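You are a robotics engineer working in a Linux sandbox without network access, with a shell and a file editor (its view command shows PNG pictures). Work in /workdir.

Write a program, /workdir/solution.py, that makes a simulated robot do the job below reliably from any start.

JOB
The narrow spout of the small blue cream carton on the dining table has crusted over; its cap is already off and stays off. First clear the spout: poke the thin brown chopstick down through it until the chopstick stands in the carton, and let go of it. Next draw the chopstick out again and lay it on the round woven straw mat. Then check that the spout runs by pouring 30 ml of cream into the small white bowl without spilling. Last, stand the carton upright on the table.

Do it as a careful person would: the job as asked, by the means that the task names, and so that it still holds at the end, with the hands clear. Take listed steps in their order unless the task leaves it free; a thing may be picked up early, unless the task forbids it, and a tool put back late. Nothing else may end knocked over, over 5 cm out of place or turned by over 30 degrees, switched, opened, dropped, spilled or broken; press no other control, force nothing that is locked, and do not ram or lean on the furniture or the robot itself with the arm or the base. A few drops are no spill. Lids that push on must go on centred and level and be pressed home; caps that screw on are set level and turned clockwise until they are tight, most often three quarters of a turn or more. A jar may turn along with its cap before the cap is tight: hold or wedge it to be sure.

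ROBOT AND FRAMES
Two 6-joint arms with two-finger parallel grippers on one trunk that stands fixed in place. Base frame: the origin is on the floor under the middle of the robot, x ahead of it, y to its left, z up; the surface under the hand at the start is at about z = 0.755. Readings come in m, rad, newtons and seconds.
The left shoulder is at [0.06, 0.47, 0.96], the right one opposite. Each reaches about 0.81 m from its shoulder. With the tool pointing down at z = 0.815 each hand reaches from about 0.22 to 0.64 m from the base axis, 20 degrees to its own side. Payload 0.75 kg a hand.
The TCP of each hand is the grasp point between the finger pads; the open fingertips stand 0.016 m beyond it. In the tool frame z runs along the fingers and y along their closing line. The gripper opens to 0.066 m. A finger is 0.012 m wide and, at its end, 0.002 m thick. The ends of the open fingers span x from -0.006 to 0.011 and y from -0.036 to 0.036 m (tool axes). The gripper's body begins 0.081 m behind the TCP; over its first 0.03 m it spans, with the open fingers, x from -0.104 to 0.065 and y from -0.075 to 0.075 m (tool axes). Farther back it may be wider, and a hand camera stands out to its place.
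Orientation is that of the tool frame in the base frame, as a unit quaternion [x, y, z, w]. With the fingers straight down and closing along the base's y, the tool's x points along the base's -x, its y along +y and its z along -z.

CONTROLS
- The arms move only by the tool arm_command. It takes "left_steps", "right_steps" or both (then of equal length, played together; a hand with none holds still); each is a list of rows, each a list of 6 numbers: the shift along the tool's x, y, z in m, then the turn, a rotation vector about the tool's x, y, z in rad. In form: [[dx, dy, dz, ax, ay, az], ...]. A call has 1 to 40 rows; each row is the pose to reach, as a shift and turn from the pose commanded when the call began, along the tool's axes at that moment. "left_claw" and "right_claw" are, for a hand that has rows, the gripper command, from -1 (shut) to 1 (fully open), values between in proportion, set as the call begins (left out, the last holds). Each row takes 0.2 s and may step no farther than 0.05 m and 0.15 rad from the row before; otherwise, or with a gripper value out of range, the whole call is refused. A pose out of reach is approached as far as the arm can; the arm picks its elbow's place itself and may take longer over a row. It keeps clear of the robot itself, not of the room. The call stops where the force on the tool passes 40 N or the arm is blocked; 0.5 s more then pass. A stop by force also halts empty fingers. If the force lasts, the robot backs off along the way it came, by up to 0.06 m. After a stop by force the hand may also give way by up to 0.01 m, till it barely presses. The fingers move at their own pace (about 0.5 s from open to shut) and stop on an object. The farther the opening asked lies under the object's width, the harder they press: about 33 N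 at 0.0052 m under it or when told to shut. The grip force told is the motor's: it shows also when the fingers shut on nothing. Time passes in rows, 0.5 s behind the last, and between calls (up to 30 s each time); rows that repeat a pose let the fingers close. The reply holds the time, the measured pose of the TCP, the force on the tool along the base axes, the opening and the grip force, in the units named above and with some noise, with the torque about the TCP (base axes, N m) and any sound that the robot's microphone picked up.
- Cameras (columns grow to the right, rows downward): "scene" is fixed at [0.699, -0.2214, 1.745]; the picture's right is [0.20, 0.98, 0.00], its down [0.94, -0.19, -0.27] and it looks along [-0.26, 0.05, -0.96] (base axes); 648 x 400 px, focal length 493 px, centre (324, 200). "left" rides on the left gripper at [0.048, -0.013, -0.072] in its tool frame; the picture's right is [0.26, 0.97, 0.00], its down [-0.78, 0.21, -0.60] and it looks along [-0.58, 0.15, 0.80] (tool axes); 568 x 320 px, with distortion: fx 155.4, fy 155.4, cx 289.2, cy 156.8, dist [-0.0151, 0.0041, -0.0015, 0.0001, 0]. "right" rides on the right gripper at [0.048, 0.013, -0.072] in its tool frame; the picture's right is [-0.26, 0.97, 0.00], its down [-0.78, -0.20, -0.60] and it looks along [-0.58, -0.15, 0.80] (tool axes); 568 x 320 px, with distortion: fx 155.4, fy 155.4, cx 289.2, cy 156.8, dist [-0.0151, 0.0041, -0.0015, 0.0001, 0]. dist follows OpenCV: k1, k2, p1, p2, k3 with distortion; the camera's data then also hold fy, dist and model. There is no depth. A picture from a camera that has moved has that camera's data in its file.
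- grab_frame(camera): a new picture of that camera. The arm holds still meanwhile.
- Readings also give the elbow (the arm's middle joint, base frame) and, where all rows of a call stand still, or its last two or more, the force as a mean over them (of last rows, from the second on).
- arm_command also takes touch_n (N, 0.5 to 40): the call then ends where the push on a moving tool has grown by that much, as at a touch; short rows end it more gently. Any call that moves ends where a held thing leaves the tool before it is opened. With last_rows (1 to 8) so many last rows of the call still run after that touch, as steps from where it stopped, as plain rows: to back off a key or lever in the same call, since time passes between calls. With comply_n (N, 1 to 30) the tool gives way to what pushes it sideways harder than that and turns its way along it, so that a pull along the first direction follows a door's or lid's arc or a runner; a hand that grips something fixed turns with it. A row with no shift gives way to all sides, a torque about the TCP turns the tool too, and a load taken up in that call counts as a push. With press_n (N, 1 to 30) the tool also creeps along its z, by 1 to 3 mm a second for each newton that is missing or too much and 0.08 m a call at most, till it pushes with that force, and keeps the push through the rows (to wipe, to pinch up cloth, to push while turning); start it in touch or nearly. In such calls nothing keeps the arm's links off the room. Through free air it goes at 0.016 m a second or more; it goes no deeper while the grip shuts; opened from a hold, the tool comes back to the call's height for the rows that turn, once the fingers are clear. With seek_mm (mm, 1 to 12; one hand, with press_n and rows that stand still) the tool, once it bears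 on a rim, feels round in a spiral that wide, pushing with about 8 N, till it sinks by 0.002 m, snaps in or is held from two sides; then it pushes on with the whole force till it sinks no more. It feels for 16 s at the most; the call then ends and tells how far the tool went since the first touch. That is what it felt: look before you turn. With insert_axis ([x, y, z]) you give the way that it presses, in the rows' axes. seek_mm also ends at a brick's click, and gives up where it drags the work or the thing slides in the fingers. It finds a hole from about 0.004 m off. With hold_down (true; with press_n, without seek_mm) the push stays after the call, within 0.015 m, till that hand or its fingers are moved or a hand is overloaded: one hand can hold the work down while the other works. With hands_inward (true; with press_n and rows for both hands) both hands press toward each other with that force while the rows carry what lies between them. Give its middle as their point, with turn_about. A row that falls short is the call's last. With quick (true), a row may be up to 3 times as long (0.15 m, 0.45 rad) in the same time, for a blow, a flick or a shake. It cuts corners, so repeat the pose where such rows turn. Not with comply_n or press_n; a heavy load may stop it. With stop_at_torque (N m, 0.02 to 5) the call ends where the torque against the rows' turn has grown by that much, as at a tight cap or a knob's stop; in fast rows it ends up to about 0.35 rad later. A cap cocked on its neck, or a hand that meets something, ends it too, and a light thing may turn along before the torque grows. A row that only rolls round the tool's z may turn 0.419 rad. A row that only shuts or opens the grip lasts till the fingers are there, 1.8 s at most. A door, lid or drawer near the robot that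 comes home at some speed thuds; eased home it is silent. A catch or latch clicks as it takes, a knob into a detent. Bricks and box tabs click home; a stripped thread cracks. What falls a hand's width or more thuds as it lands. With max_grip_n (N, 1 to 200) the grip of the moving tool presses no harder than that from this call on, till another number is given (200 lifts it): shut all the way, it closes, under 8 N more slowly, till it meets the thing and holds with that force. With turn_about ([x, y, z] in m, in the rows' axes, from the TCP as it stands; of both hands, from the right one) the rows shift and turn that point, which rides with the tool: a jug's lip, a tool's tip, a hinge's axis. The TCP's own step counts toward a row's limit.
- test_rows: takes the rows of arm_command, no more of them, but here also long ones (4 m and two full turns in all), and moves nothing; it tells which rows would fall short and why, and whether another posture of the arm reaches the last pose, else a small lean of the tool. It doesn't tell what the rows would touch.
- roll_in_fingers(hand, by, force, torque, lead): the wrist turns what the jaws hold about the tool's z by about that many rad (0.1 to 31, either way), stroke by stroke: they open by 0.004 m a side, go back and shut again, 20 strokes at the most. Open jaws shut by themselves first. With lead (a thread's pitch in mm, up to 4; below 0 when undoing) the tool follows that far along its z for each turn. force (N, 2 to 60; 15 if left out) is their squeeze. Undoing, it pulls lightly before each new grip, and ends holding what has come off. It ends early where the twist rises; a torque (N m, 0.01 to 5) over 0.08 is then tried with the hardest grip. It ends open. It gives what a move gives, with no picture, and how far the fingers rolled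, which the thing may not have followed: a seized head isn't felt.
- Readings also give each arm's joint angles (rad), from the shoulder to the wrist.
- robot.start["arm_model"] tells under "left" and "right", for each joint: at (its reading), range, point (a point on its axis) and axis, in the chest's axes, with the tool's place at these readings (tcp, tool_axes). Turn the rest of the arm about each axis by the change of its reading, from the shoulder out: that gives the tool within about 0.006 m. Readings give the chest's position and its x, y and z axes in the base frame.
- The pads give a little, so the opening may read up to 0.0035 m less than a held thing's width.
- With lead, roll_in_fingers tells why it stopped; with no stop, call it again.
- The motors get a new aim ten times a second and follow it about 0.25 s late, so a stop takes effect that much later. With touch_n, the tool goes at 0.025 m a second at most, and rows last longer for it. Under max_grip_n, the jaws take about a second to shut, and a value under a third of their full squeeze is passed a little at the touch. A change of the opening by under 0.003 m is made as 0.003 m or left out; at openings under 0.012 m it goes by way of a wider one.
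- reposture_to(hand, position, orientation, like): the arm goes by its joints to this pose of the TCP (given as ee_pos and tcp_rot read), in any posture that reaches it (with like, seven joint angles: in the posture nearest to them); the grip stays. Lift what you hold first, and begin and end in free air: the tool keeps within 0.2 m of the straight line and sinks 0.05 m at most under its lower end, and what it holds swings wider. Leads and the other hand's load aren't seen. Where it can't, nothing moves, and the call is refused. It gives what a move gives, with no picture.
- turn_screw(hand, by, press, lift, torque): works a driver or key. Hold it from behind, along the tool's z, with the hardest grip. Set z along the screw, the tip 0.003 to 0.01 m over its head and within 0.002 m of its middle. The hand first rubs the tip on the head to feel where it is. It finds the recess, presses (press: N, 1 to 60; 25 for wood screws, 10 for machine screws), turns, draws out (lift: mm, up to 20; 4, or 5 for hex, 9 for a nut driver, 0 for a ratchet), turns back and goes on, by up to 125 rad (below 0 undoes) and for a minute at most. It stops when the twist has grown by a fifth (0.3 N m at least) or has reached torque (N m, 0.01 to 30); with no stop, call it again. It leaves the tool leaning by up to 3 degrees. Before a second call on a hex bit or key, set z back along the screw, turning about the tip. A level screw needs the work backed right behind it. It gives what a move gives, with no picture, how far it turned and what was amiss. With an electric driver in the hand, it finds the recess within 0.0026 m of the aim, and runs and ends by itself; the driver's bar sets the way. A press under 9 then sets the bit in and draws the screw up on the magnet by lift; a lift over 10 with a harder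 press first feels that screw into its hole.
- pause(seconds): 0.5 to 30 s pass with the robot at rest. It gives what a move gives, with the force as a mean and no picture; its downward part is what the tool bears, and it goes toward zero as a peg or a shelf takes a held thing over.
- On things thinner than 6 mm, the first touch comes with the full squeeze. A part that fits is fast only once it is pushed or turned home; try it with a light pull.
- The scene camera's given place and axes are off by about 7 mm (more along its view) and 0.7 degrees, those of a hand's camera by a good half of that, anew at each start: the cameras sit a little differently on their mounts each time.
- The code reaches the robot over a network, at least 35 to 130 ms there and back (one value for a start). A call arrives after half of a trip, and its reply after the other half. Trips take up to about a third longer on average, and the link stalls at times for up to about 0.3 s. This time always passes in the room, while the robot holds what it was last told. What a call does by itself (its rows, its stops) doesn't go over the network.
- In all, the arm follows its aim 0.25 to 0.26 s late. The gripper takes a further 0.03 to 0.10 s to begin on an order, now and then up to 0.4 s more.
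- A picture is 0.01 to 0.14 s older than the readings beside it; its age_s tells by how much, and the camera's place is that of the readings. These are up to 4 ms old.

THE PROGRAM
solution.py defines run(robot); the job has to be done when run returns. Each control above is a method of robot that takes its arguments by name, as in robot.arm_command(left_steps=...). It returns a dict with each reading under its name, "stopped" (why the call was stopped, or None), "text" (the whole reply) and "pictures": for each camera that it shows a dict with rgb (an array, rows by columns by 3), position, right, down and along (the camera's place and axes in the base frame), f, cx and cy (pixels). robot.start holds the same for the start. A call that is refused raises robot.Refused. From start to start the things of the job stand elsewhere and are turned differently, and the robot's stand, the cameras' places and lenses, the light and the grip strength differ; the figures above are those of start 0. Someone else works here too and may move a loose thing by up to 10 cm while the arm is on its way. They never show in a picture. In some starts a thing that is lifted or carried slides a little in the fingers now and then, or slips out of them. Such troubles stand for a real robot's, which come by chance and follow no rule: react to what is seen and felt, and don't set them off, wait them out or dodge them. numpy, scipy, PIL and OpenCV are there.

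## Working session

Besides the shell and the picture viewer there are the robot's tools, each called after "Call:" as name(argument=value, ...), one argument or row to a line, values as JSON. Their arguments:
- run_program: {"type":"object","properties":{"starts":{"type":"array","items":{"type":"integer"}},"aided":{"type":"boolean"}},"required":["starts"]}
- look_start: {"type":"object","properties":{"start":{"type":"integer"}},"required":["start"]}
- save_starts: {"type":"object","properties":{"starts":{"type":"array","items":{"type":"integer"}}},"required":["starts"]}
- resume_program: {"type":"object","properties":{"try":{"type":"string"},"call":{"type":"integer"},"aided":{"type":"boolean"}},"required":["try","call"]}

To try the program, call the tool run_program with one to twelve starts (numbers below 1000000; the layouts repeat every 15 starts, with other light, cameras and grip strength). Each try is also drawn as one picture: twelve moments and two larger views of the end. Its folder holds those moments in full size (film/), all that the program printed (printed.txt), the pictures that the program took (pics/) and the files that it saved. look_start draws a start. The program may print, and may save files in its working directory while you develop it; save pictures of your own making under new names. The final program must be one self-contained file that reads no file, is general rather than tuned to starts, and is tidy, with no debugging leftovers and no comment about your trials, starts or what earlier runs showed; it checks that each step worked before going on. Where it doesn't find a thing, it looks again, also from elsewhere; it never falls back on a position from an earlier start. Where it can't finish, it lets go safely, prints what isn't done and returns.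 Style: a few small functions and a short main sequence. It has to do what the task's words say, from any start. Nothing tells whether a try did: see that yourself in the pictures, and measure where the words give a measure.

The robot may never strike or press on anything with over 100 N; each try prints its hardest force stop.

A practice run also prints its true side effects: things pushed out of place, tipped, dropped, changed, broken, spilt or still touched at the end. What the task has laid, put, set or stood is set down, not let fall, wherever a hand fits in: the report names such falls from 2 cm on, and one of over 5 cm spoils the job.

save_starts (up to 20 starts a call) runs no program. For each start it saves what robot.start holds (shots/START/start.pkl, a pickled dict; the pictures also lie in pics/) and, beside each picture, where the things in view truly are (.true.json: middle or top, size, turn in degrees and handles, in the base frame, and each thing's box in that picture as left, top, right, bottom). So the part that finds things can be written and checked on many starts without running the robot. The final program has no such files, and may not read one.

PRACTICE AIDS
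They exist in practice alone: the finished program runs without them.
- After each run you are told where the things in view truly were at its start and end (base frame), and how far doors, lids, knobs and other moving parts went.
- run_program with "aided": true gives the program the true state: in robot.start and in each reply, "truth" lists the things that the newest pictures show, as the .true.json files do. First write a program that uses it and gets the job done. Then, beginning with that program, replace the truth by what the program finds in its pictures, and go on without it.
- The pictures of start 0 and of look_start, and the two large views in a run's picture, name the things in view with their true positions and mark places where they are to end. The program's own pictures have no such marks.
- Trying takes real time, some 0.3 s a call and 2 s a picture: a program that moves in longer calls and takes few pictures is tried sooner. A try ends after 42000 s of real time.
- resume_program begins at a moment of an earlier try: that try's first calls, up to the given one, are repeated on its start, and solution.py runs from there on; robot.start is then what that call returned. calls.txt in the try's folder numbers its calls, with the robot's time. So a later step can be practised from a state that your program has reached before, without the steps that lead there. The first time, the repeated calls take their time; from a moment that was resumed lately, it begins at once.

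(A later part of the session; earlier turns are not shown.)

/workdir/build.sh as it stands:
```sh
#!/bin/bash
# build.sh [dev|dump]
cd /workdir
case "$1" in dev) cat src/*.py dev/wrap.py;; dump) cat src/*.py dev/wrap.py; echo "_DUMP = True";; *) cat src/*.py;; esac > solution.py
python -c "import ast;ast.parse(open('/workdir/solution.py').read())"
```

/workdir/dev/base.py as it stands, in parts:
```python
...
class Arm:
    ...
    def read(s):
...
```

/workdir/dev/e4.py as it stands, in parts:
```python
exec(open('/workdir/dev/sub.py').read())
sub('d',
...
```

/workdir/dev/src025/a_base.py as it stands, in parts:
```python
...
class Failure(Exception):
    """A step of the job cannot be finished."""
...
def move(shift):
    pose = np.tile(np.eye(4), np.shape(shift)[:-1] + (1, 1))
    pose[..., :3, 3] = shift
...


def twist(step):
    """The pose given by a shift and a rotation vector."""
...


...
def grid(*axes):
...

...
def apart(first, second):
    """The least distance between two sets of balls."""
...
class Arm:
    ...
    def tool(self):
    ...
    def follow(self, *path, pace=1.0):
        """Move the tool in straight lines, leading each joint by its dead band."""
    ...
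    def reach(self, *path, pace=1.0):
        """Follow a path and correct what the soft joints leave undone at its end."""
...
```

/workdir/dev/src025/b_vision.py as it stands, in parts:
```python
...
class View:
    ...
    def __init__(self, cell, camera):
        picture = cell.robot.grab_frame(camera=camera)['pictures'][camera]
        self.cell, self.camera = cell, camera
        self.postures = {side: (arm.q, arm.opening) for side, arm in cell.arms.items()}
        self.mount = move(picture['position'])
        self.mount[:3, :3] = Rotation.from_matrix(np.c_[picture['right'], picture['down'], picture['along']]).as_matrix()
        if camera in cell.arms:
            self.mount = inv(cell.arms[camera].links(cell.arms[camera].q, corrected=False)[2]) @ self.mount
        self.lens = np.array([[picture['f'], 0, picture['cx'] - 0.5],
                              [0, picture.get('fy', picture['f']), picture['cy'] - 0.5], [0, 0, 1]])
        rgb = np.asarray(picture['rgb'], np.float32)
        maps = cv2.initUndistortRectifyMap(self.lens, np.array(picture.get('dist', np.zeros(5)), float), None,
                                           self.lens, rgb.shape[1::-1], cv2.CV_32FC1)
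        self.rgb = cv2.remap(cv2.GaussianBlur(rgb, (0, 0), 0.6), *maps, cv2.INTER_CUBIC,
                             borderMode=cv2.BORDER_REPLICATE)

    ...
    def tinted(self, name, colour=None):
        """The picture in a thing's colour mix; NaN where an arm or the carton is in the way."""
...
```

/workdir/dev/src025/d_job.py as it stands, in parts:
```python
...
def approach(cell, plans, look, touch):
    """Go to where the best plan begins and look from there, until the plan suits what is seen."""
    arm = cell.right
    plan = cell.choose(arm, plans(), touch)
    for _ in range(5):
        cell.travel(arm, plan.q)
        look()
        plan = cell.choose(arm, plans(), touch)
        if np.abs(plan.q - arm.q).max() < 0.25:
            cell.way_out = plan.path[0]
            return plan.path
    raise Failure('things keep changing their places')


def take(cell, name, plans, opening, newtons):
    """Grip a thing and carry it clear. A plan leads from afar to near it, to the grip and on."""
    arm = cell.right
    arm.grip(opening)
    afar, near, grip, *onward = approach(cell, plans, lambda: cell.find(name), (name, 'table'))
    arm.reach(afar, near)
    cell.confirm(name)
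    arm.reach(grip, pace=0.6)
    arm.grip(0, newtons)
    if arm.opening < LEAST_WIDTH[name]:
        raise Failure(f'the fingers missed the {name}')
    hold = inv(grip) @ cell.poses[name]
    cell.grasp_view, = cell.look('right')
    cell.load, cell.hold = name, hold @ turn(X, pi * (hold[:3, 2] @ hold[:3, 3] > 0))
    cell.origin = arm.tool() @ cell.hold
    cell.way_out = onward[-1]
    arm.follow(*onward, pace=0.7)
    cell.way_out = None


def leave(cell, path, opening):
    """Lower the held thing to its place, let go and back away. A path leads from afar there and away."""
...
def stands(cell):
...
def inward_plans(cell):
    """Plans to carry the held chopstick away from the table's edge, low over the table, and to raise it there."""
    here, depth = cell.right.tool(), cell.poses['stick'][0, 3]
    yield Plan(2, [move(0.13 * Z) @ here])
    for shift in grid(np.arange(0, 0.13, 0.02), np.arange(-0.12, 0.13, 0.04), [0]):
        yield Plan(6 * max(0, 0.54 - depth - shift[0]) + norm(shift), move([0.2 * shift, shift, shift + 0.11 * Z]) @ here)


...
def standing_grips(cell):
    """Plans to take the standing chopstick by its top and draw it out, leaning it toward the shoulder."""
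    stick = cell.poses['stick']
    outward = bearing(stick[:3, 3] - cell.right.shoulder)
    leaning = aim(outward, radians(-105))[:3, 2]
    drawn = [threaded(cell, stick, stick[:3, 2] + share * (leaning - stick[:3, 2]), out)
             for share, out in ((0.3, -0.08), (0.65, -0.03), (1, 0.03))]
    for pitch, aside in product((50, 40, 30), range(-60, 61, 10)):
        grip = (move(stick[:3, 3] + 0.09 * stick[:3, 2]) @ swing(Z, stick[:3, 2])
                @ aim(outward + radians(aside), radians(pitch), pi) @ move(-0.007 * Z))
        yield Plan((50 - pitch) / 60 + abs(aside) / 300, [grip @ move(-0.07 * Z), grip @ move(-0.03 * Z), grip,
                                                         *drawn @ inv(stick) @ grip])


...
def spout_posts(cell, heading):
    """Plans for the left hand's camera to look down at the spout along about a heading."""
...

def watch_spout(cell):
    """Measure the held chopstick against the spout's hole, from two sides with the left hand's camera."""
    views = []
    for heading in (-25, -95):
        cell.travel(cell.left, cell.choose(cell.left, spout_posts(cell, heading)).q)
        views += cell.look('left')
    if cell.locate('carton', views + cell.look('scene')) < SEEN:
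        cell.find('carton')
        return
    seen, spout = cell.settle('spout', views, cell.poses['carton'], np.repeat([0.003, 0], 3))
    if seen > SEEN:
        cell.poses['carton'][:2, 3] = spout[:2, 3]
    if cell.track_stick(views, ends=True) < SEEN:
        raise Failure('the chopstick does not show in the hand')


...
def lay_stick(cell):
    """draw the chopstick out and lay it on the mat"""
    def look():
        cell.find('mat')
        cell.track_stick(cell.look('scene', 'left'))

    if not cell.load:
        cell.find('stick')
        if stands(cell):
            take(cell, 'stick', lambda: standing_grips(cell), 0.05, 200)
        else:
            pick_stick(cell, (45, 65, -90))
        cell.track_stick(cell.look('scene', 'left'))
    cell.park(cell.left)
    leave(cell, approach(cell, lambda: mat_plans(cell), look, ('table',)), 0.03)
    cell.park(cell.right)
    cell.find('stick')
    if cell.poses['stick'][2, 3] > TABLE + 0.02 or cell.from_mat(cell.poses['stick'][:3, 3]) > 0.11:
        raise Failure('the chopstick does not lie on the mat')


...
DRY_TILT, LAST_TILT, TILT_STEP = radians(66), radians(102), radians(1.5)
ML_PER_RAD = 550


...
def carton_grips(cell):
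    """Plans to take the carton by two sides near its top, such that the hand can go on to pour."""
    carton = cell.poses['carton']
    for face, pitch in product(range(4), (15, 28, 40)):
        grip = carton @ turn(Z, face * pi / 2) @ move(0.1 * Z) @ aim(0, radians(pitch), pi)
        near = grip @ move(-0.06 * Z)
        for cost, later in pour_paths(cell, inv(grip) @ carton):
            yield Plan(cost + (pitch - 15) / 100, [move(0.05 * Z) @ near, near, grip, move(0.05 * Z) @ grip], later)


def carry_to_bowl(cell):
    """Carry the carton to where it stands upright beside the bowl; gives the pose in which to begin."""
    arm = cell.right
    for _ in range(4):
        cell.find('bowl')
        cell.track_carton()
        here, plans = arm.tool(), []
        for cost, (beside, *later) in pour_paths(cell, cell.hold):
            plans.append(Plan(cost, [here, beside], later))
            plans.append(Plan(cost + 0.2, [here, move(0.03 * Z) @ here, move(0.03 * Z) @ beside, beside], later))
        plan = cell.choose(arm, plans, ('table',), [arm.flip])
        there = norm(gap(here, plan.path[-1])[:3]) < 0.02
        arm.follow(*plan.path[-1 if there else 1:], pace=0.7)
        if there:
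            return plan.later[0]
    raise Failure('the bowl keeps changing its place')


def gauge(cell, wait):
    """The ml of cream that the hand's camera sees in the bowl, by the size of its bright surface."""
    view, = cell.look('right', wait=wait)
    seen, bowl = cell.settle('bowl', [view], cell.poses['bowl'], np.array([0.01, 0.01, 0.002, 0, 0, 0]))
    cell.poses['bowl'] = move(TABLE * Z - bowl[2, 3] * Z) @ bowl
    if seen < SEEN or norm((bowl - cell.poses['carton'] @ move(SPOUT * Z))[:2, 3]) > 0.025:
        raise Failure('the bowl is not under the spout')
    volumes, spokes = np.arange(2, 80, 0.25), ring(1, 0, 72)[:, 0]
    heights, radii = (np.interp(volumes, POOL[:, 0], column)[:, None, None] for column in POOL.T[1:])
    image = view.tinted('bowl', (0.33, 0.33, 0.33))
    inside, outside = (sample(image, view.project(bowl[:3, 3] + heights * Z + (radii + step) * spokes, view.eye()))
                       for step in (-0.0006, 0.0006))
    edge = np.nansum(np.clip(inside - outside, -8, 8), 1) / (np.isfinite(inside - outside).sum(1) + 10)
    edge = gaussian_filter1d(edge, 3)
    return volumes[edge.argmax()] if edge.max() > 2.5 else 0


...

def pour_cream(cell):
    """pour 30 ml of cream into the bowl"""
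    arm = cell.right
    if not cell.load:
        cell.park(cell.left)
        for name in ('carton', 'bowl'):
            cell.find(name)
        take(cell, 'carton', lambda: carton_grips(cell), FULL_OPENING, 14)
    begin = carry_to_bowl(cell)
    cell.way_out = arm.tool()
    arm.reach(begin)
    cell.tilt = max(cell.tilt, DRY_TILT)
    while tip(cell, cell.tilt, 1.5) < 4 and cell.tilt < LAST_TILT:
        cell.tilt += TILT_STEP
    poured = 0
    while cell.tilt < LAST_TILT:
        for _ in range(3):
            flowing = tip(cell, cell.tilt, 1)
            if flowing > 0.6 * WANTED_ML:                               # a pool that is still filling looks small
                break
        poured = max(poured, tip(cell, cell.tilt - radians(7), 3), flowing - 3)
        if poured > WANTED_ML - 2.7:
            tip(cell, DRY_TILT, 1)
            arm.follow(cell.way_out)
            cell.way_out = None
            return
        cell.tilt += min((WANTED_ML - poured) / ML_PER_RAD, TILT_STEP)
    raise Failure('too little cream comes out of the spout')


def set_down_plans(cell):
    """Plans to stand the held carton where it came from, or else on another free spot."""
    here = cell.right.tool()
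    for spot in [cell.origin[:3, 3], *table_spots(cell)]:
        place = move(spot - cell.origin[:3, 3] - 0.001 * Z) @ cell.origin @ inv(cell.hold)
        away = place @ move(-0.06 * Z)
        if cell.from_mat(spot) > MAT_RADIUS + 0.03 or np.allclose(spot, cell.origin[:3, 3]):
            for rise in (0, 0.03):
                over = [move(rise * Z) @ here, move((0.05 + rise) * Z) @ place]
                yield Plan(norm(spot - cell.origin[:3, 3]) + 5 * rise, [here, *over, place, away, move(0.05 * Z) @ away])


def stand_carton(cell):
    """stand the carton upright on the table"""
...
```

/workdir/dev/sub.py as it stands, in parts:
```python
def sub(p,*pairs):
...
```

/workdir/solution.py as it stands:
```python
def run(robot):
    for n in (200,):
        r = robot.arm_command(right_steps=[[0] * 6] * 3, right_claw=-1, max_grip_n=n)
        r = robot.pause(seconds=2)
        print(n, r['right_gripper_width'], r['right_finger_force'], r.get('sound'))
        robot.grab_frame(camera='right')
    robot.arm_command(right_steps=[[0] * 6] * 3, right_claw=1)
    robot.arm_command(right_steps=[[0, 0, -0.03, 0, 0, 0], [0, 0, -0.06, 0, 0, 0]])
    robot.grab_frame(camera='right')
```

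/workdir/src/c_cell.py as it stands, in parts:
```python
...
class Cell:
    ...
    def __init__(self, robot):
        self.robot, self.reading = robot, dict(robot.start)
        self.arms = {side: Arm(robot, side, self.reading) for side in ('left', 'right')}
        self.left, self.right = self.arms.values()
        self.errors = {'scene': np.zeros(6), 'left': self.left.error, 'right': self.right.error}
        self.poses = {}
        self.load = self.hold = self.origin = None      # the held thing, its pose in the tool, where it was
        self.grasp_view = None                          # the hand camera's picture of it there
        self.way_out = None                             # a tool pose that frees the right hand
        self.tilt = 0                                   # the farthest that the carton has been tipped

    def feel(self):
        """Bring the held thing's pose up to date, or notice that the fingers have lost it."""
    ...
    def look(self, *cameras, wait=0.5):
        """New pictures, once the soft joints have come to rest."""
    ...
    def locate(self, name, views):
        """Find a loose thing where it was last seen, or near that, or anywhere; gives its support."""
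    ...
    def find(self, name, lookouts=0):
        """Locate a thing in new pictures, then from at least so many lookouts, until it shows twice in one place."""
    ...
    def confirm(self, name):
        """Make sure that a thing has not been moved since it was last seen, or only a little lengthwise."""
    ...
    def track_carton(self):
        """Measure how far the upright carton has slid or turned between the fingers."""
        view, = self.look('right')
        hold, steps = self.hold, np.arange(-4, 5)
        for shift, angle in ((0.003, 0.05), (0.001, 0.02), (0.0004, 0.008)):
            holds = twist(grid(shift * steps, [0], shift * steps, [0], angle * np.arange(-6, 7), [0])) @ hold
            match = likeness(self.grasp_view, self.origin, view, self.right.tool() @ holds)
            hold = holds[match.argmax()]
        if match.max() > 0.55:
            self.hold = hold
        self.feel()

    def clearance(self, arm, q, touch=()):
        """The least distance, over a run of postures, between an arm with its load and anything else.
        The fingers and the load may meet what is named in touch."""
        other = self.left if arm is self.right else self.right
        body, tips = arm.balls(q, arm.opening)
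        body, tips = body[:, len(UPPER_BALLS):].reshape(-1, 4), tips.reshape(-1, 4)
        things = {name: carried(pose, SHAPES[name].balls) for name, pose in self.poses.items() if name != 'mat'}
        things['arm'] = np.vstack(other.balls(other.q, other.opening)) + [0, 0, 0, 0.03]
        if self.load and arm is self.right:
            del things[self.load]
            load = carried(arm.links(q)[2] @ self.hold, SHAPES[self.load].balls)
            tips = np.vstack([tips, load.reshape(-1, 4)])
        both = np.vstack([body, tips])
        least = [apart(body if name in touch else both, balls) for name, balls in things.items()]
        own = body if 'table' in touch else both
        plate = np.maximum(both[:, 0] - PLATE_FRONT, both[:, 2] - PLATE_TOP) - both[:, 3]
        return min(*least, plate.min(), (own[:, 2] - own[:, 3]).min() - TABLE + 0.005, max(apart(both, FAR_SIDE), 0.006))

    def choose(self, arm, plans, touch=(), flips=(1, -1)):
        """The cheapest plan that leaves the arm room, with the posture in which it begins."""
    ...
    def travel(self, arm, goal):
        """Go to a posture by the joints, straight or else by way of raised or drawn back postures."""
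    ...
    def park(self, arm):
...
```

```bash
cd /workdir; cat > dev/e3.py <<'E'
exec(open('/workdir/dev/sub.py').read())
sub('c',
("""        self.tilt = 0                                   # the farthest that the carton has been tipped
""", """        self.tilt = self.poured = 0                     # how far the carton has been tipped, and the ml
"""),
("""        hold, steps = self.hold, np.arange(-4, 5)
        for shift, angle in ((0.003, 0.05), (0.001, 0.02), (0.0004, 0.008)):
            holds = twist(grid(shift * steps, [0], shift * steps, [0], angle * np.arange(-6, 7), [0])) @ hold
""", """        hold, steps = self.hold, np.arange(-8, 9)
        for shift, angle in ((0.003, 0.04), (0.0005, 0.008)):
            holds = twist(grid(shift * steps, [0], shift * steps, [0], angle * steps, [0])) @ hold
"""),
("if match.max() > 0.55:", "if match.max() > 0.5:"))
sub('d',
('''def take(cell, name, plans, opening, newtons):
    """Grip a thing and carry it clear. A plan leads from afar to near it, to the grip and on."""
    arm = cell.right
''', '''def take(cell, name, plans, opening, newtons, mark=None):
    """Grip a thing and carry it clear, with an eye on it or on a mark that it stands in.
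    A plan leads from afar to near it, to the grip and on."""
    arm, mark = cell.right, mark or name
'''),
("lambda: cell.find(name), (name, 'table'))", "lambda: cell.find(mark), (name, 'table'))"),
("    cell.confirm(name)\n", "    cell.confirm(mark)\n"),
('''leaning it toward the shoulder."""
    stick = cell.poses['stick']
''', '''leaning it toward the shoulder."""
    if not stands(cell):
        raise Failure('the chopstick is no longer where it stood')
    stick = cell.poses['stick']
'''),
('''def watch_spout(cell):
    """Measure the held chopstick against the spout's hole, from two sides with the left hand's camera."""
    views = []
    for heading in (-25, -95):
        cell.travel(cell.left, cell.choose(cell.left, spout_posts(cell, heading)).q)
        views += cell.look('left')
''', '''def spout_views(cell):
    """Pictures of the spout from two sides, taken with the left hand's camera."""
    views = []
    for heading in (-25, -95):
        cell.travel(cell.left, cell.choose(cell.left, spout_posts(cell, heading)).q)
        views += cell.look('left')
    return views


def watch_spout(cell):
    """Measure the held chopstick against the spout's hole."""
    views = spout_views(cell)
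'''),
("""            take(cell, 'stick', lambda: standing_grips(cell), 0.05, 200)
""", """            cell.locate('stick', spout_views(cell) + cell.look('scene', 'right'))
            take(cell, 'stick', lambda: standing_grips(cell), 0.05, 200, mark='carton')
"""),
("ML_PER_RAD = 550\n", "ENOUGH_ML, ML_PER_RAD = WANTED_ML - 3, 550\nGRIP_HEIGHT = 0.1\n"),
("move(0.1 * Z) @ aim(0, radians(pitch), pi)", "move(GRIP_HEIGHT * Z) @ aim(0, radians(pitch), pi)"),
('''def carry_to_bowl(cell):
''', '''def take_carton(cell):
    if not cell.load:
        cell.park(cell.left)
        for name in ('carton', 'bowl'):
            cell.find(name)
        take(cell, 'carton', lambda: carton_grips(cell), FULL_OPENING, 18)


def carry_to_bowl(cell):
'''),
("""        cell.track_carton()
        here, plans = arm.tool(), []
""", """        cell.track_carton()
        if norm(inv(cell.hold)[:3, 3] - GRIP_HEIGHT * Z) > 0.012:
            stand_carton(cell)
            raise Failure('the carton slides too far between the fingers')
        here, plans = arm.tool(), []
"""),
("""    edge = gaussian_filter1d(edge, 3)
    return volumes[edge.argmax()] if edge.max() > 2.5 else 0
""", """    edge = gaussian_filter1d(edge, 3) - np.interp(volumes, [10, 20], [1.9, 2.5])
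    return volumes[edge.argmax()] if edge.max() > 0 else 0
"""),
(("def pour_cream(cell):", "def set_down_plans(cell):"), '''def pour_spell(cell):
    """Hold the carton at its tilt for a while and, if cream runs, tip it back; gives the ml in the bowl."""
    flowing = tip(cell, cell.tilt, 1 if cell.poured else 1.5)
    if max(flowing, cell.poured) < 4:
        return 0
    for _ in range(3):
        if max(flowing, cell.poured) < 0.6 * WANTED_ML:                 # a pool that is still filling looks small
            flowing = tip(cell, cell.tilt, 1)
    return np.median([flowing - 2, tip(cell, cell.tilt - radians(7), 3), tip(cell, cell.tilt - radians(11), 1)])


def pour_cream(cell):
    """pour 30 ml of cream into the bowl"""
    if cell.poured >= ENOUGH_ML:
        return
    take_carton(cell)
    begin = carry_to_bowl(cell)
    cell.way_out = cell.right.tool()
    cell.right.reach(begin)
    cell.tilt = max(cell.tilt, DRY_TILT)
    while cell.poured < ENOUGH_ML:
        if cell.tilt > LAST_TILT:
            raise Failure('too little cream comes out of the spout')
        cell.poured = max(cell.poured, pour_spell(cell))
        cell.tilt += min((WANTED_ML - 1.5 - cell.poured) / ML_PER_RAD, TILT_STEP)
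    tip(cell, DRY_TILT, 1)
    cell.right.follow(cell.way_out)
    cell.way_out = None


def set_down_plans(cell):'''),
("""    arm = cell.right
    if cell.load:
        for _ in range(2):
            cell.track_carton()
            _, *over, place, near, afar = cell.choose(arm, set_down_plans(cell), ('table',), [arm.flip]).path
            arm.follow(*over, pace=0.7)
        cell.way_out = over[-1]
        leave(cell, [over[-1], place, near, afar], FULL_OPENING)
    cell.find('carton')
""", """    arm = cell.right
    take_carton(cell)
    for _ in range(2):
        cell.track_carton()
        _, *over, place, near, afar = cell.choose(arm, set_down_plans(cell), ('table',), [arm.flip]).path
        arm.follow(*over, pace=0.7)
    cell.way_out = over[-1]
    leave(cell, [over[-1], place, near, afar], FULL_OPENING)
    cell.find('carton')
"""))
E
cat dev/sub.py; python dev/e3.py; diff -r dev/src025 src; awk 'length > 120 {print FILENAME": "FNR": "length}' src/*.py
```

```text
def sub(p,*pairs):
    p='/workdir/src/'+{'a':'a_base','b':'b_vision','c':'c_cell','d':'d_job'}[p]+'.py'; s=open(p).read()
    for a,b in pairs:
        if isinstance(a,tuple): i=s.index(a[0]); j=s.index(a[1],i) if a[1] else len(s); s=s[:i]+b+s[j:]
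        else: assert s.count(a)==1,(a,s.count(a)); s=s.replace(a,b)
    open(p,'w').write(s)
diff -r dev/src025/c_cell.py src/c_cell.py
60c60
<         self.tilt = 0                                   # the farthest that the carton has been tipped
---
>         self.tilt = self.poured = 0                     # how far the carton has been tipped, and the ml
196,198c196,198
<         hold, steps = self.hold, np.arange(-4, 5)
<         for shift, angle in ((0.003, 0.05), (0.001, 0.02), (0.0004, 0.008)):
<             holds = twist(grid(shift * steps, [0], shift * steps, [0], angle * np.arange(-6, 7), [0])) @ hold
---
>         hold, steps = self.hold, np.arange(-8, 9)
>         for shift, angle in ((0.003, 0.04), (0.0005, 0.008)):
>             holds = twist(grid(shift * steps, [0], shift * steps, [0], angle * steps, [0])) @ hold
201c201
<         if match.max() > 0.55:
---
>         if match.max() > 0.5:
diff -r dev/src025/d_job.py src/d_job.py
23,25c23,26
< def take(cell, name, plans, opening, newtons):
<     """Grip a thing and carry it clear. A plan leads from afar to near it, to the grip and on."""
<     arm = cell.right
---
> def take(cell, name, plans, opening, newtons, mark=None):
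>     """Grip a thing and carry it clear, with an eye on it or on a mark that it stands in.
>     A plan leads from afar to near it, to the grip and on."""
>     arm, mark = cell.right, mark or name
27c28
<     afar, near, grip, *onward = approach(cell, plans, lambda: cell.find(name), (name, 'table'))
---
>     afar, near, grip, *onward = approach(cell, plans, lambda: cell.find(mark), (name, 'table'))
29c30
<     cell.confirm(name)
---
>     cell.confirm(mark)
109a111,112
>     if not stands(cell):
>         raise Failure('the chopstick is no longer where it stood')
170,171c173,174
< def watch_spout(cell):
<     """Measure the held chopstick against the spout's hole, from two sides with the left hand's camera."""
---
> def spout_views(cell):
>     """Pictures of the spout from two sides, taken with the left hand's camera."""
175a179,184
>     return views
> 
> 
> def watch_spout(cell):
>     """Measure the held chopstick against the spout's hole."""
>     views = spout_views(cell)
230c239,240
<             take(cell, 'stick', lambda: standing_grips(cell), 0.05, 200)
---
>             cell.locate('stick', spout_views(cell) + cell.look('scene', 'right'))
>             take(cell, 'stick', lambda: standing_grips(cell), 0.05, 200, mark='carton')
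248c258,259
< ML_PER_RAD = 550
---
> ENOUGH_ML, ML_PER_RAD = WANTED_ML - 3, 550
> GRIP_HEIGHT = 0.1
274c285
<         grip = carton @ turn(Z, face * pi / 2) @ move(0.1 * Z) @ aim(0, radians(pitch), pi)
---
>         grip = carton @ turn(Z, face * pi / 2) @ move(GRIP_HEIGHT * Z) @ aim(0, radians(pitch), pi)
279a291,298
> def take_carton(cell):
>     if not cell.load:
>         cell.park(cell.left)
>         for name in ('carton', 'bowl'):
>             cell.find(name)
>         take(cell, 'carton', lambda: carton_grips(cell), FULL_OPENING, 18)
> 
> 
285a305,307
>         if norm(inv(cell.hold)[:3, 3] - GRIP_HEIGHT * Z) > 0.012:
>             stand_carton(cell)
>             raise Failure('the carton slides too far between the fingers')
311,312c333,334
<     edge = gaussian_filter1d(edge, 3)
<     return volumes[edge.argmax()] if edge.max() > 2.5 else 0
---
>     edge = gaussian_filter1d(edge, 3) - np.interp(volumes, [10, 20], [1.9, 2.5])
>     return volumes[edge.argmax()] if edge.max() > 0 else 0
324a347,357
> def pour_spell(cell):
>     """Hold the carton at its tilt for a while and, if cream runs, tip it back; gives the ml in the bowl."""
>     flowing = tip(cell, cell.tilt, 1 if cell.poured else 1.5)
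>     if max(flowing, cell.poured) < 4:
>         return 0
>     for _ in range(3):
>         if max(flowing, cell.poured) < 0.6 * WANTED_ML:                 # a pool that is still filling looks small
>             flowing = tip(cell, cell.tilt, 1)
>     return np.median([flowing - 2, tip(cell, cell.tilt - radians(7), 3), tip(cell, cell.tilt - radians(11), 1)])
> 
> 
327,332c360,362
<     arm = cell.right
<     if not cell.load:
<         cell.park(cell.left)
<         for name in ('carton', 'bowl'):
<             cell.find(name)
<         take(cell, 'carton', lambda: carton_grips(cell), FULL_OPENING, 14)
---
>     if cell.poured >= ENOUGH_ML:
>         return
>     take_carton(cell)
334,335c364,365
<     cell.way_out = arm.tool()
<     arm.reach(begin)
---
>     cell.way_out = cell.right.tool()
>     cell.right.reach(begin)
337,352c367,374
<     while tip(cell, cell.tilt, 1.5) < 4 and cell.tilt < LAST_TILT:
<         cell.tilt += TILT_STEP
<     poured = 0
<     while cell.tilt < LAST_TILT:
<         for _ in range(3):
<             flowing = tip(cell, cell.tilt, 1)
<             if flowing > 0.6 * WANTED_ML:                               # a pool that is still filling looks small
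<                 break
<         poured = max(poured, tip(cell, cell.tilt - radians(7), 3), flowing - 3)
<         if poured > WANTED_ML - 2.7:
<             tip(cell, DRY_TILT, 1)
<             arm.follow(cell.way_out)
<             cell.way_out = None
<             return
<         cell.tilt += min((WANTED_ML - poured) / ML_PER_RAD, TILT_STEP)
<     raise Failure('too little cream comes out of the spout')
---
>     while cell.poured < ENOUGH_ML:
>         if cell.tilt > LAST_TILT:
>             raise Failure('too little cream comes out of the spout')
>         cell.poured = max(cell.poured, pour_spell(cell))
>         cell.tilt += min((WANTED_ML - 1.5 - cell.poured) / ML_PER_RAD, TILT_STEP)
>     tip(cell, DRY_TILT, 1)
>     cell.right.follow(cell.way_out)
>     cell.way_out = None
355c377
< def set_down_plans(cell):
---
> def set_down_plans(cell):def set_down_plans(cell):
370,376c392,398
<     if cell.load:
<         for _ in range(2):
<             cell.track_carton()
<             _, *over, place, near, afar = cell.choose(arm, set_down_plans(cell), ('table',), [arm.flip]).path
<             arm.follow(*over, pace=0.7)
<         cell.way_out = over[-1]
<         leave(cell, [over[-1], place, near, afar], FULL_OPENING)
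---
>     take_carton(cell)
>     for _ in range(2):
>         cell.track_carton()
>         _, *over, place, near, afar = cell.choose(arm, set_down_plans(cell), ('table',), [arm.flip]).path
>         arm.follow(*over, pace=0.7)
>     cell.way_out = over[-1]
>     leave(cell, [over[-1], place, near, afar], FULL_OPENING)
src/b_vision.py: 57: 121
src/c_cell.py: 221: 121
src/d_job.py: 99: 122
src/d_job.py: 386: 121
```

```bash
cd /workdir; python - <<'E'
exec(open('dev/sub.py').read())
sub('d', ("def set_down_plans(cell):def set_down_plans(cell):", "def set_down_plans(cell):"),
("""        yield Plan(6 * max(0, 0.54 - depth - shift[0]) + norm(shift), move([0.2 * shift, shift, shift + 0.11 * Z]) @ here)
""", """        path = move([0.2 * shift, shift, shift + 0.11 * Z]) @ here
        yield Plan(6 * max(0, 0.54 - depth - shift[0]) + norm(shift), path)
"""),
("""                over = [move(rise * Z) @ here, move((0.05 + rise) * Z) @ place]
                yield Plan(norm(spot - cell.origin[:3, 3]) + 5 * rise, [here, *over, place, away, move(0.05 * Z) @ away])
""", """                over = [here, move(rise * Z) @ here, move((0.05 + rise) * Z) @ place]
                yield Plan(norm(spot - cell.origin[:3, 3]) + 5 * rise, [*over, place, away, move(0.05 * Z) @ away])
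"""))
sub('b', ("""        self.mount[:3, :3] = Rotation.from_matrix(np.c_[picture['right'], picture['down'], picture['along']]).as_matrix()
""", """        axes = np.c_[picture['right'], picture['down'], picture['along']]
        self.mount[:3, :3] = Rotation.from_matrix(axes).as_matrix()
"""))
sub('c', ("""        return min(*least, plate.min(), (own[:, 2] - own[:, 3]).min() - TABLE + 0.005, max(apart(both, FAR_SIDE), 0.006))
""", """        table = own[:, 2] - own[:, 3] - TABLE + 0.005
        return min(*least, plate.min(), table.min(), max(apart(both, FAR_SIDE), 0.006))
"""))
E
awk 'length > 120 {print FILENAME": "FNR": "length}' src/*.py; ./build.sh; python -m pyflakes solution.py 2>&1 | head; cat dev/kin.py
```

```text
python3.13: No module named pyflakes
# kinematic dry run of the whole job with true vision
exec(open('/workdir/dev/off.py').read())
import traceback
ST=pickle.load(open('/workdir/shots/0/start.pkl','rb'))
class Ref(Exception): pass
class Fake:
    Refused=Ref
    def __init__(s,st): s.start=st; s.r=dict(st); s.t=0; s.n=0
    def pause(s,seconds): s.t+=seconds; return s.r
def setq(arm,q):
    arm.robot.r={**arm.robot.r,arm.side+'_joint angles':np.insert(q*arm.signs,2,0),'stopped':None}; arm.reading.update(arm.robot.r); arm.ordered=arm.q
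def jump(self,q): self.robot.t+=2; self.robot.n+=1; setq(self,q)
def play(self,P,**o):
    P=np.array(P); self.robot.t+=.5+.2*len(P); self.robot.n+=1
    rows=gap(self.links(np.vstack([self.ordered,P[:-1]]))[2],self.links(P)[2]); assert norm(rows[:,:3],axis=1).max()<.05 and norm(rows[:,3:],axis=1).max()<.15
    setq(self,P[-1])
def grip(self,opening,newtons=200):
    w=opening if opening else (.054 if newtons<100 else .004)
    self.robot.r={**self.robot.r,self.side+'_gripper_width':w}; self.reading.update(self.robot.r)
Arm.anchor=lambda s:None; support=lambda *a:1; Arm.play=play; Arm.grip=grip; FRICTION=FRICTION*0
def look(self,*c,wait=0): self.feel(); self.robot.n+=len(c); return [None]*len(c)
Cell.settle=lambda *a,**k:(0,None); Cell.look=look; Cell.locate=lambda *a,**k:True; Cell.track_stick=lambda s,*a,**k:(s.feel(),1)[1]; Cell.track_carton=lambda s:s.feel()
def gauge(cell,wait):
    cell.feel(); cell.most=max(getattr(cell,'most',0),np.arccos(cell.poses['carton'][2,2])); return max(0,(cell.most-radians(86))*480)
_choose=Cell.choose; VERB=0
def choose(self,arm,plans,*a,**k):
    t=time.time(); p=_choose(self,arm,plans,*a,**k); self.notes.append((arm.side[0],p.cost,time.time()-t))
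    if VERB: print('   ',arm.side,'cost %.2f'%p.cost,p.q,'%.1fs'%(time.time()-t))
    return p
Cell.choose=choose
def one(s,P=None,steps=(poke_spout,lay_stick,pour_cream,stand_carton)):
    st=pickle.load(open(f'/workdir/shots/{s}/start.pkl','rb')); f=Fake(st); cell=Cell(f); cell.notes=[]; cell.tilt=DRY_TILT
    cell.calibrate=lambda v:cell.poses.update(P or layout(s)); t=time.time(); step=find_things
    try:
        step(cell)
        for step in steps:
            if VERB: print(step.__name__)
            step(cell)
        res='ok'
    except Failure as e:
        res=f'FAIL {step.__name__} {[x.name for x in traceback.extract_tb(e.__traceback__)][2:-1]} {e}'
    return res,'t %.0f n %d cpu %.1f'%(f.t,f.n,time.time()-t),' '.join('%s%.2f'%n[:2] for n in cell.notes)
if __name__=='__main__':
    VERB=len(sys.argv)>1
    for s in (map(int,sys.argv[1:]) if VERB else range(15)): print(s,*one(s))
```

```bash
cd /workdir/dev; export OMP_NUM_THREADS=1 OPENBLAS_NUM_THREADS=1; timeout 550 python kin.py | cut -c1-150; cd ..; rm -rf dev/src029; cp -r src dev/src029; ./build.sh dump
```

```text
Traceback (most recent call last):
  File "/workdir/dev/kin.py", line 45, in <module>
    for s in (map(int,sys.argv[1:]) if VERB else range(15)): print(s,*one(s))
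                                                                      ~~~^^^
  File "/workdir/dev/kin.py", line 35, in one
    step(cell)
    ~~~~^^^^^^
  File "/workdir/src/d_job.py", line 451, in find_things
    cell.survey()
    ~~~~~~~~~~~^^
  File "/workdir/src/c_cell.py", line 87, in survey
    self.calibrate(sorted(scenes, key=lambda scene: np.isnan(scene.tinted('mat')).sum())[:3] + views)
                   ~~~~~~^^^^^^^^^^^^^^^^^^^^^^^^^^^^^^^^^^^^^^^^^^^^^^^^^^^^^^^^^^^^^^^
  File "/workdir/src/c_cell.py", line 87, in <lambda>
    self.calibrate(sorted(scenes, key=lambda scene: np.isnan(scene.tinted('mat')).sum())[:3] + views)
                                                             ^^^^^^^^^^^^
AttributeError: 'NoneType' object has no attribute 'tinted'
```

```bash
cd /workdir/dev; export OMP_NUM_THREADS=1 OPENBLAS_NUM_THREADS=1; python - <<'E'
s=open('kin.py').read()
s=s.replace("def look(self,*c,wait=0): self.feel(); self.robot.n+=len(c); return [None]*len(c)","class NoView:\n    def tinted(s,*a): return np.zeros(1)\ndef look(self,*c,wait=0): self.feel(); self.robot.n+=len(c); return [NoView()]*len(c)")
open('kin.py','w').write(s)
E
timeout 550 python kin.py | cut -c1-150
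```

```text
0 ok t 301 n 216 cpu 2.6 r0.00 r0.00 r0.17 r0.02 l0.26 l0.41 r0.02 l0.26 l0.41 l0.26 l0.41 l0.26 l0.41 r0.07 r0.07 r0.00 r0.00 r0.05 r0.05 r0.10 r0.05
1 ok t 270 n 212 cpu 2.3 r0.00 r0.00 r0.14 r0.02 l0.18 l0.51 r0.02 l0.10 l0.51 l0.10 l0.51 l0.10 l0.51 r0.20 r0.20 r0.00 r0.00 r0.10 r0.10 r0.30 r0.10
2 ok t 287 n 212 cpu 2.3 r0.00 r0.00 r0.13 r0.02 l0.07 l0.00 r0.02 l0.07 l0.00 l0.07 l0.00 l0.07 l0.00 r0.03 r0.03 r0.04 r0.04 r0.10 r0.10 r0.30 r0.10
3 ok t 298 n 212 cpu 2.3 r0.00 r0.00 r0.18 r0.02 l0.00 l0.00 r0.02 l0.00 l0.00 l0.00 l0.00 l0.00 l0.00 r0.03 r0.03 r0.00 r0.00 r0.05 r0.05 r0.07 r0.05
4 ok t 266 n 212 cpu 2.5 r0.00 r0.00 r0.10 r0.02 l0.51 l0.83 r0.02 l0.51 l0.83 l0.51 l0.83 l0.51 l0.83 r0.03 r0.03 r0.00 r0.00 r0.10 r0.10 r0.10 r0.10
5 ok t 275 n 212 cpu 2.4 r0.00 r0.00 r0.24 r0.15 l0.26 l0.59 r0.15 l0.26 l0.58 l0.26 l0.58 l0.26 l0.58 r0.03 r0.03 r0.00 r0.00 r0.05 r0.05 r0.25 r0.05
6 ok t 281 n 212 cpu 2.4 r0.00 r0.00 r0.52 r0.02 l0.39 l0.46 r0.02 l0.39 l0.46 l0.39 l0.46 l0.39 l0.46 r0.03 r0.03 r0.00 r0.00 r0.05 r0.05 r0.05 r0.05
7 ok t 293 n 212 cpu 2.4 r0.00 r0.00 r0.28 r0.02 l0.00 l0.00 r0.02 l0.00 l0.00 l0.00 l0.00 l0.00 l0.00 r0.03 r0.03 r0.25 r0.25 r0.07 r0.07 r0.28 r0.07
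8 ok t 294 n 212 cpu 2.3 r0.00 r0.00 r0.89 r0.02 l0.00 l0.07 r0.02 l0.00 l0.07 l0.00 l0.07 l0.00 l0.07 r0.03 r0.03 r0.00 r0.00 r0.05 r0.05 r0.05 r0.05
9 ok t 267 n 212 cpu 2.2 r0.00 r0.00 r0.38 r0.02 l0.30 l0.46 r0.02 l0.34 l0.46 l0.34 l0.46 l0.34 l0.46 r0.03 r0.03 r0.00 r0.00 r0.05 r0.05 r0.25 r0.05
10 ok t 277 n 212 cpu 2.3 r0.00 r0.00 r0.62 r0.02 l0.34 l0.34 r0.02 l0.34 l0.34 l0.34 l0.34 l0.34 l0.34 r0.03 r0.03 r0.00 r0.00 r0.05 r0.05 r0.25 r0.0
11 ok t 273 n 212 cpu 2.3 r0.00 r0.00 r0.95 r0.02 l0.16 l0.34 r0.02 l0.18 l0.35 l0.18 l0.35 l0.18 l0.35 r0.03 r0.03 r0.04 r0.04 r0.05 r0.05 r0.25 r0.0
12 ok t 268 n 212 cpu 2.6 r0.00 r0.00 r0.59 r0.02 l0.51 l0.63 r0.02 l0.51 l0.58 l0.51 l0.58 l0.51 l0.58 r0.03 r0.03 r0.04 r0.04 r0.11 r0.11 r0.08 r0.1
13 ok t 273 n 212 cpu 2.5 r0.00 r0.00 r0.09 r0.02 l0.10 l0.41 r0.02 l0.10 l0.43 l0.10 l0.43 l0.10 l0.43 r0.03 r0.03 r0.26 r0.26 r0.11 r0.11 r0.31 r0.1
14 ok t 281 n 212 cpu 2.4 r0.00 r0.00 r0.07 r0.02 l0.26 l0.46 r0.02 l0.26 l0.46 l0.26 l0.46 l0.26 l0.46 r0.03 r0.03 r0.02 r0.02 r0.05 r0.05 r0.25 r0.0
```

Call:
run_program(
  starts=[55,57,61,64,65,66,67,68,69,71,72,73],
  aided=true,
)

```text
start 55: the program ran to its end; ended at 644 s after 471 calls; force stops 0; side effects: ramekin tipped; spilled 31 ml or g; ramekin was pushed out of place; ramekin is still touched; something was spilt; picture: runs/029_start55/film.png
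truly, at the start (base frame, m): chopstick middle [0.341, -0.356, 0.758], turned 23.0 degrees; cream carton top [0.467, -0.223, 0.759], turned -180.0 degrees; woven place mat middle [0.554, 0.073, 0.757], turned 137.0 degrees; heavy cream carton middle [0.467, -0.223, 0.821], turned -180.0 degrees; ramekin middle [0.518, -0.368, 0.776], turned 123.0 degrees; dining table top [0.5, -0.2, 0.755], turned 90.0 degrees; lid middle [0.45, -0.47, 0.76], turned 90.0 degrees
truly, at the end (base frame, m): chopstick middle [0.557, 0.071, 0.762], turned 119.0 degrees; cream carton top [0.463, -0.221, 0.759], turned 180.0 degrees; woven place mat middle [0.554, 0.072, 0.757], turned 137.0 degrees; heavy cream carton middle [0.463, -0.221, 0.821], turned 180.0 degrees; ramekin middle [0.491, -0.383, 1.458], turned 73.0 degrees; dining table top [0.5, -0.2, 0.755], turned 90.0 degrees
186 FAILURE poke_spout the chopstick misses the spout

start 57: the program ran to its end; ended at 565 s after 431 calls; force stops 0; side effects: ramekin tipped; spilled 28 ml or g; ramekin was pushed out of place; ramekin is still touched; something was spilt; picture: runs/029_start57/film.png
truly, at the start (base frame, m): chopstick middle [0.425, -0.194, 0.758], turned 163.0 degrees; woven place mat middle [0.552, 0.176, 0.757], turned -56.0 degrees; heavy cream carton middle [0.545, -0.242, 0.821], turned 90.0 degrees; ramekin middle [0.686, -0.206, 0.776], turned -77.0 degrees; dining table top [0.6, -0.1, 0.755], turned 90.0 degrees; lid middle [0.55, -0.37, 0.76], turned 90.0 degrees
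truly, at the end (base frame, m): chopstick middle [0.546, 0.156, 0.762], turned -51.0 degrees; cream carton top [0.547, -0.236, 0.759], turned 90.0 degrees; woven place mat middle [0.552, 0.176, 0.757], turned -55.0 degrees; heavy cream carton middle [0.547, -0.236, 0.821], turned 90.0 degrees; ramekin middle [0.655, -0.427, 1.271], turned 106.0 degrees; dining table top [0.6, -0.1, 0.755], turned 90.0 degrees
272 FAILURE pour_cream the carton slides too far between the fingers

start 61: the program ran to its end; ended at 516 s after 378 calls; force stops 0; side effects: ramekin tipped; spilled 29 ml or g; ramekin was pushed out of place; ramekin is still touched; something was spilt; picture: runs/029_start61/film.png
truly, at the start (base frame, m): chopstick middle [0.423, -0.239, 0.758], turned -177.0 degrees; cream carton top [0.63, -0.089, 0.759], turned 40.0 degrees; woven place mat middle [0.55, 0.135, 0.757], turned 144.0 degrees; heavy cream carton middle [0.63, -0.089, 0.821], turned 40.0 degrees; ramekin middle [0.631, -0.24, 0.776], turned -36.0 degrees; dining table top [0.55, -0.15, 0.755], turned 90.0 degrees; lid middle [0.5, -0.42, 0.76], turned 90.0 degrees; juice jug middle [0.797, -0.14, 0.82], turned 30.0 degrees
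truly, at the end (base frame, m): chopstick middle [0.549, 0.134, 0.762], turned -28.0 degrees; cream carton top [0.63, -0.09, 0.759], turned 39.0 degrees; woven place mat middle [0.55, 0.135, 0.757], turned 144.0 degrees; heavy cream carton middle [0.63, -0.09, 0.821], turned 39.0 degrees; ramekin middle [0.54, -0.232, 1.392], turned 79.0 degrees; dining table top [0.55, -0.15, 0.755], turned 90.0 degrees

start 64: the program ran to its end; ended at 505 s after 369 calls; force stops 0; side effects: ramekin tipped; spilled 28 ml or g; ramekin was pushed out of place; ramekin is still touched; something was spilt; picture: runs/029_start64/film.png
truly, at the start (base frame, m): chopstick middle [0.444, -0.207, 0.758], turned 70.0 degrees; woven place mat middle [0.583, 0.13, 0.757], turned 131.0 degrees; heavy cream carton middle [0.663, -0.183, 0.821], turned 138.0 degrees; ramekin middle [0.439, -0.332, 0.776], turned 79.0 degrees; dining table top [0.6, -0.15, 0.755], turned 90.0 degrees; lid middle [0.55, -0.42, 0.76], turned 90.0 degrees
truly, at the end (base frame, m): chopstick middle [0.579, 0.121, 0.762], turned 149.0 degrees; cream carton top [0.664, -0.184, 0.759], turned 136.0 degrees; woven place mat middle [0.583, 0.13, 0.757], turned 131.0 degrees; heavy cream carton middle [0.664, -0.184, 0.821], turned 136.0 degrees; ramekin middle [0.475, -0.336, 1.455], turned 119.0 degrees; dining table top [0.6, -0.15, 0.755], turned 90.0 degrees

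start 65: the program ran to its end; ended at 514 s after 390 calls; force stops 0; side effects: ramekin tipped; spilled 30 ml or g; ramekin was pushed out of place; ramekin is still touched; something was spilt; picture: runs/029_start65/film.png
truly, at the start (base frame, m): chopstick middle [0.426, -0.356, 0.758], turned 101.0 degrees; cream carton top [0.626, -0.139, 0.759], turned -83.0 degrees; woven place mat middle [0.543, 0.159, 0.757], turned -114.0 degrees; heavy cream carton middle [0.626, -0.139, 0.821], turned -83.0 degrees; ramekin middle [0.574, -0.245, 0.776], turned 178.0 degrees; dining table top [0.55, -0.15, 0.755], turned 90.0 degrees
truly, at the end (base frame, m): chopstick middle [0.538, 0.16, 0.762], turned -50.0 degrees; cream carton top [0.631, -0.136, 0.759], turned -84.0 degrees; woven place mat middle [0.543, 0.159, 0.757], turned -114.0 degrees; heavy cream carton middle [0.631, -0.136, 0.821], turned -84.0 degrees; ramekin middle [0.425, -0.227, 1.428], turned -146.0 degrees; dining table top [0.55, -0.15, 0.755], turned 90.0 degrees

start 66: the program ran to its end; ended at 610 s after 458 calls; force stops 0; side effects: ramekin tipped; spilled 30 ml or g; ramekin was pushed out of place; ramekin is still touched; something was spilt; picture: runs/029_start66/film.png
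truly, at the start (base frame, m): chopstick middle [0.362, -0.304, 0.758], turned 173.0 degrees; woven place mat middle [0.477, 0.023, 0.757], turned -60.0 degrees; heavy cream carton middle [0.491, -0.232, 0.821], turned 4.0 degrees; ramekin middle [0.655, -0.299, 0.776], turned -3.0 degrees; dining table top [0.55, -0.2, 0.755], turned 90.0 degrees; lid middle [0.5, -0.47, 0.76], turned 90.0 degrees
truly, at the end (base frame, m): chopstick middle [0.479, 0.025, 0.762], turned 119.0 degrees; cream carton top [0.494, -0.231, 0.759], turned 4.0 degrees; woven place mat middle [0.477, 0.023, 0.757], turned -60.0 degrees; heavy cream carton middle [0.494, -0.231, 0.821], turned 4.0 degrees; ramekin middle [0.559, -0.272, 1.392], turned 18.0 degrees; dining table top [0.55, -0.2, 0.755], turned 90.0 degrees
121 FAILURE poke_spout the fingers missed the stick
155 FAILURE poke_spout the stick has been moved

start 67: the program ran to its end; ended at 578 s after 408 calls; force stops 0; side effects: ramekin tipped; spilled 27 ml or g; ramekin was pushed out of place; ramekin is still touched; something was spilt; picture: runs/029_start67/film.png
truly, at the start (base frame, m): chopstick middle [0.445, -0.234, 0.758], turned -108.0 degrees; cream carton top [0.439, -0.134, 0.759], turned 53.0 degrees; woven place mat middle [0.574, 0.18, 0.757], turned -75.0 degrees; heavy cream carton middle [0.439, -0.134, 0.821], turned 53.0 degrees; ramekin middle [0.4, -0.351, 0.776], turned -154.0 degrees; dining table top [0.55, -0.15, 0.755], turned 90.0 degrees; lid middle [0.5, -0.42, 0.76], turned 90.0 degrees
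truly, at the end (base frame, m): chopstick middle [0.557, 0.157, 0.762], turned 130.0 degrees; cream carton top [0.44, -0.132, 0.759], turned 53.0 degrees; woven place mat middle [0.574, 0.18, 0.757], turned -74.0 degrees; heavy cream carton middle [0.44, -0.132, 0.821], turned 53.0 degrees; ramekin middle [0.462, -0.35, 1.465], turned 9.0 degrees; dining table top [0.55, -0.15, 0.755], turned 90.0 degrees

start 68: the program ran to its end; ended at 601 s after 412 calls; force stops 0; side effects: ramekin tipped; spilled 29 ml or g; ramekin was pushed out of place; ramekin is still touched; something was spilt; picture: runs/029_start68/film.png
truly, at the start (base frame, m): chopstick middle [0.398, -0.224, 0.758], turned -5.0 degrees; cream carton top [0.454, -0.145, 0.759], turned -178.0 degrees; woven place mat middle [0.488, 0.06, 0.757], turned -133.0 degrees; heavy cream carton middle [0.454, -0.145, 0.821], turned -178.0 degrees; ramekin middle [0.643, -0.256, 0.776], turned 17.0 degrees; dining table top [0.55, -0.1, 0.755], turned 90.0 degrees; lid middle [0.5, -0.37, 0.76], turned 90.0 degrees
truly, at the end (base frame, m): chopstick middle [0.49, 0.056, 0.762], turned -61.0 degrees; cream carton top [0.455, -0.145, 0.759], turned -178.0 degrees; woven place mat middle [0.488, 0.06, 0.757], turned -133.0 degrees; heavy cream carton middle [0.455, -0.145, 0.821], turned -178.0 degrees; ramekin middle [0.547, -0.256, 1.402], turned 10.0 degrees; dining table top [0.55, -0.1, 0.755], turned 90.0 degrees

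start 69: the program ran to its end; ended at 492 s after 376 calls; force stops 0; side effects: ramekin tipped; spilled 30 ml or g; ramekin was pushed out of place; ramekin is still touched; something was spilt; picture: runs/029_start69/film.png
truly, at the start (base frame, m): chopstick middle [0.376, -0.336, 0.758], turned 42.0 degrees; cream carton top [0.551, -0.179, 0.759], turned 174.0 degrees; woven place mat middle [0.553, 0.105, 0.757], turned 19.0 degrees; heavy cream carton middle [0.551, -0.179, 0.821], turned 174.0 degrees; ramekin middle [0.609, -0.309, 0.776], turned 128.0 degrees; dining table top [0.55, -0.15, 0.755], turned 90.0 degrees; lid middle [0.5, -0.42, 0.76], turned 90.0 degrees
truly, at the end (base frame, m): chopstick middle [0.552, 0.106, 0.762], turned 160.0 degrees; cream carton top [0.551, -0.178, 0.759], turned 174.0 degrees; woven place mat middle [0.553, 0.105, 0.757], turned 19.0 degrees; heavy cream carton middle [0.551, -0.178, 0.821], turned 174.0 degrees; ramekin middle [0.513, -0.548, 1.379], turned -100.0 degrees; dining table top [0.55, -0.15, 0.755], turned 90.0 degrees

start 71: the program ran to its end; ended at 541 s after 391 calls; force stops 0; side effects: ramekin tipped; spilled 30 ml or g; ramekin was pushed out of place; ramekin is still touched; something was spilt; picture: runs/029_start71/film.png
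truly, at the start (base frame, m): chopstick middle [0.363, -0.267, 0.758], turned -27.0 degrees; cream carton top [0.53, -0.149, 0.759], turned -81.0 degrees; woven place mat middle [0.564, 0.144, 0.757], turned -29.0 degrees; heavy cream carton middle [0.53, -0.149, 0.821], turned -81.0 degrees; ramekin middle [0.648, -0.297, 0.776], turned -142.0 degrees; lid middle [0.5, -0.42, 0.76], turned 90.0 degrees
truly, at the end (base frame, m): chopstick middle [0.55, 0.132, 0.762], turned 120.0 degrees; cream carton top [0.531, -0.148, 0.759], turned -82.0 degrees; woven place mat middle [0.564, 0.144, 0.757], turned -29.0 degrees; heavy cream carton middle [0.531, -0.148, 0.821], turned -82.0 degrees; ramekin middle [0.555, -0.27, 1.393], turned 168.0 degrees; dining table top [0.55, -0.15, 0.755], turned 90.0 degrees
128 FAILURE poke_spout the left arm did not arrive: out of reach

start 72: the program ran to its end; ended at 561 s after 413 calls; force stops 0; side effects: ramekin tipped; spilled 33 ml or g; ramekin was pushed out of place; ramekin is still touched; something was spilt; picture: runs/029_start72/film.png
truly, at the start (base frame, m): chopstick middle [0.425, -0.194, 0.758], turned 163.0 degrees; woven place mat middle [0.552, 0.176, 0.757], turned -56.0 degrees; heavy cream carton middle [0.545, -0.242, 0.821], turned 90.0 degrees; ramekin middle [0.686, -0.206, 0.776], turned -77.0 degrees; dining table top [0.6, -0.1, 0.755], turned 90.0 degrees; lid middle [0.55, -0.37, 0.76], turned 90.0 degrees
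truly, at the end (base frame, m): chopstick middle [0.539, 0.157, 0.762], turned -50.0 degrees; cream carton top [0.547, -0.243, 0.759], turned 90.0 degrees; woven place mat middle [0.552, 0.176, 0.757], turned -56.0 degrees; heavy cream carton middle [0.547, -0.243, 0.821], turned 90.0 degrees; ramekin middle [0.653, -0.426, 1.272], turned 103.0 degrees; dining table top [0.6, -0.1, 0.755], turned 90.0 degrees

start 73: the program ran to its end; ended at 509 s after 380 calls; force stops 0; side effects: ramekin tipped; spilled 29 ml or g; ramekin was pushed out of place; ramekin is still touched; something was spilt; picture: runs/029_start73/film.png
truly, at the start (base frame, m): chopstick middle [0.462, -0.327, 0.758], turned -25.0 degrees; cream carton top [0.596, -0.093, 0.759], turned -2.0 degrees; woven place mat middle [0.583, 0.206, 0.757], turned -170.0 degrees; heavy cream carton middle [0.596, -0.093, 0.821], turned -2.0 degrees; ramekin middle [0.709, -0.209, 0.776], turned -122.0 degrees; dining table top [0.65, -0.15, 0.755], turned 90.0 degrees
truly, at the end (base frame, m): chopstick middle [0.565, 0.176, 0.762], turned 140.0 degrees; cream carton top [0.597, -0.095, 0.759], turned -3.0 degrees; woven place mat middle [0.583, 0.206, 0.757], turned -170.0 degrees; heavy cream carton middle [0.597, -0.095, 0.821], turned -3.0 degrees; ramekin middle [0.602, -0.428, 1.348], turned 167.0 degrees
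```

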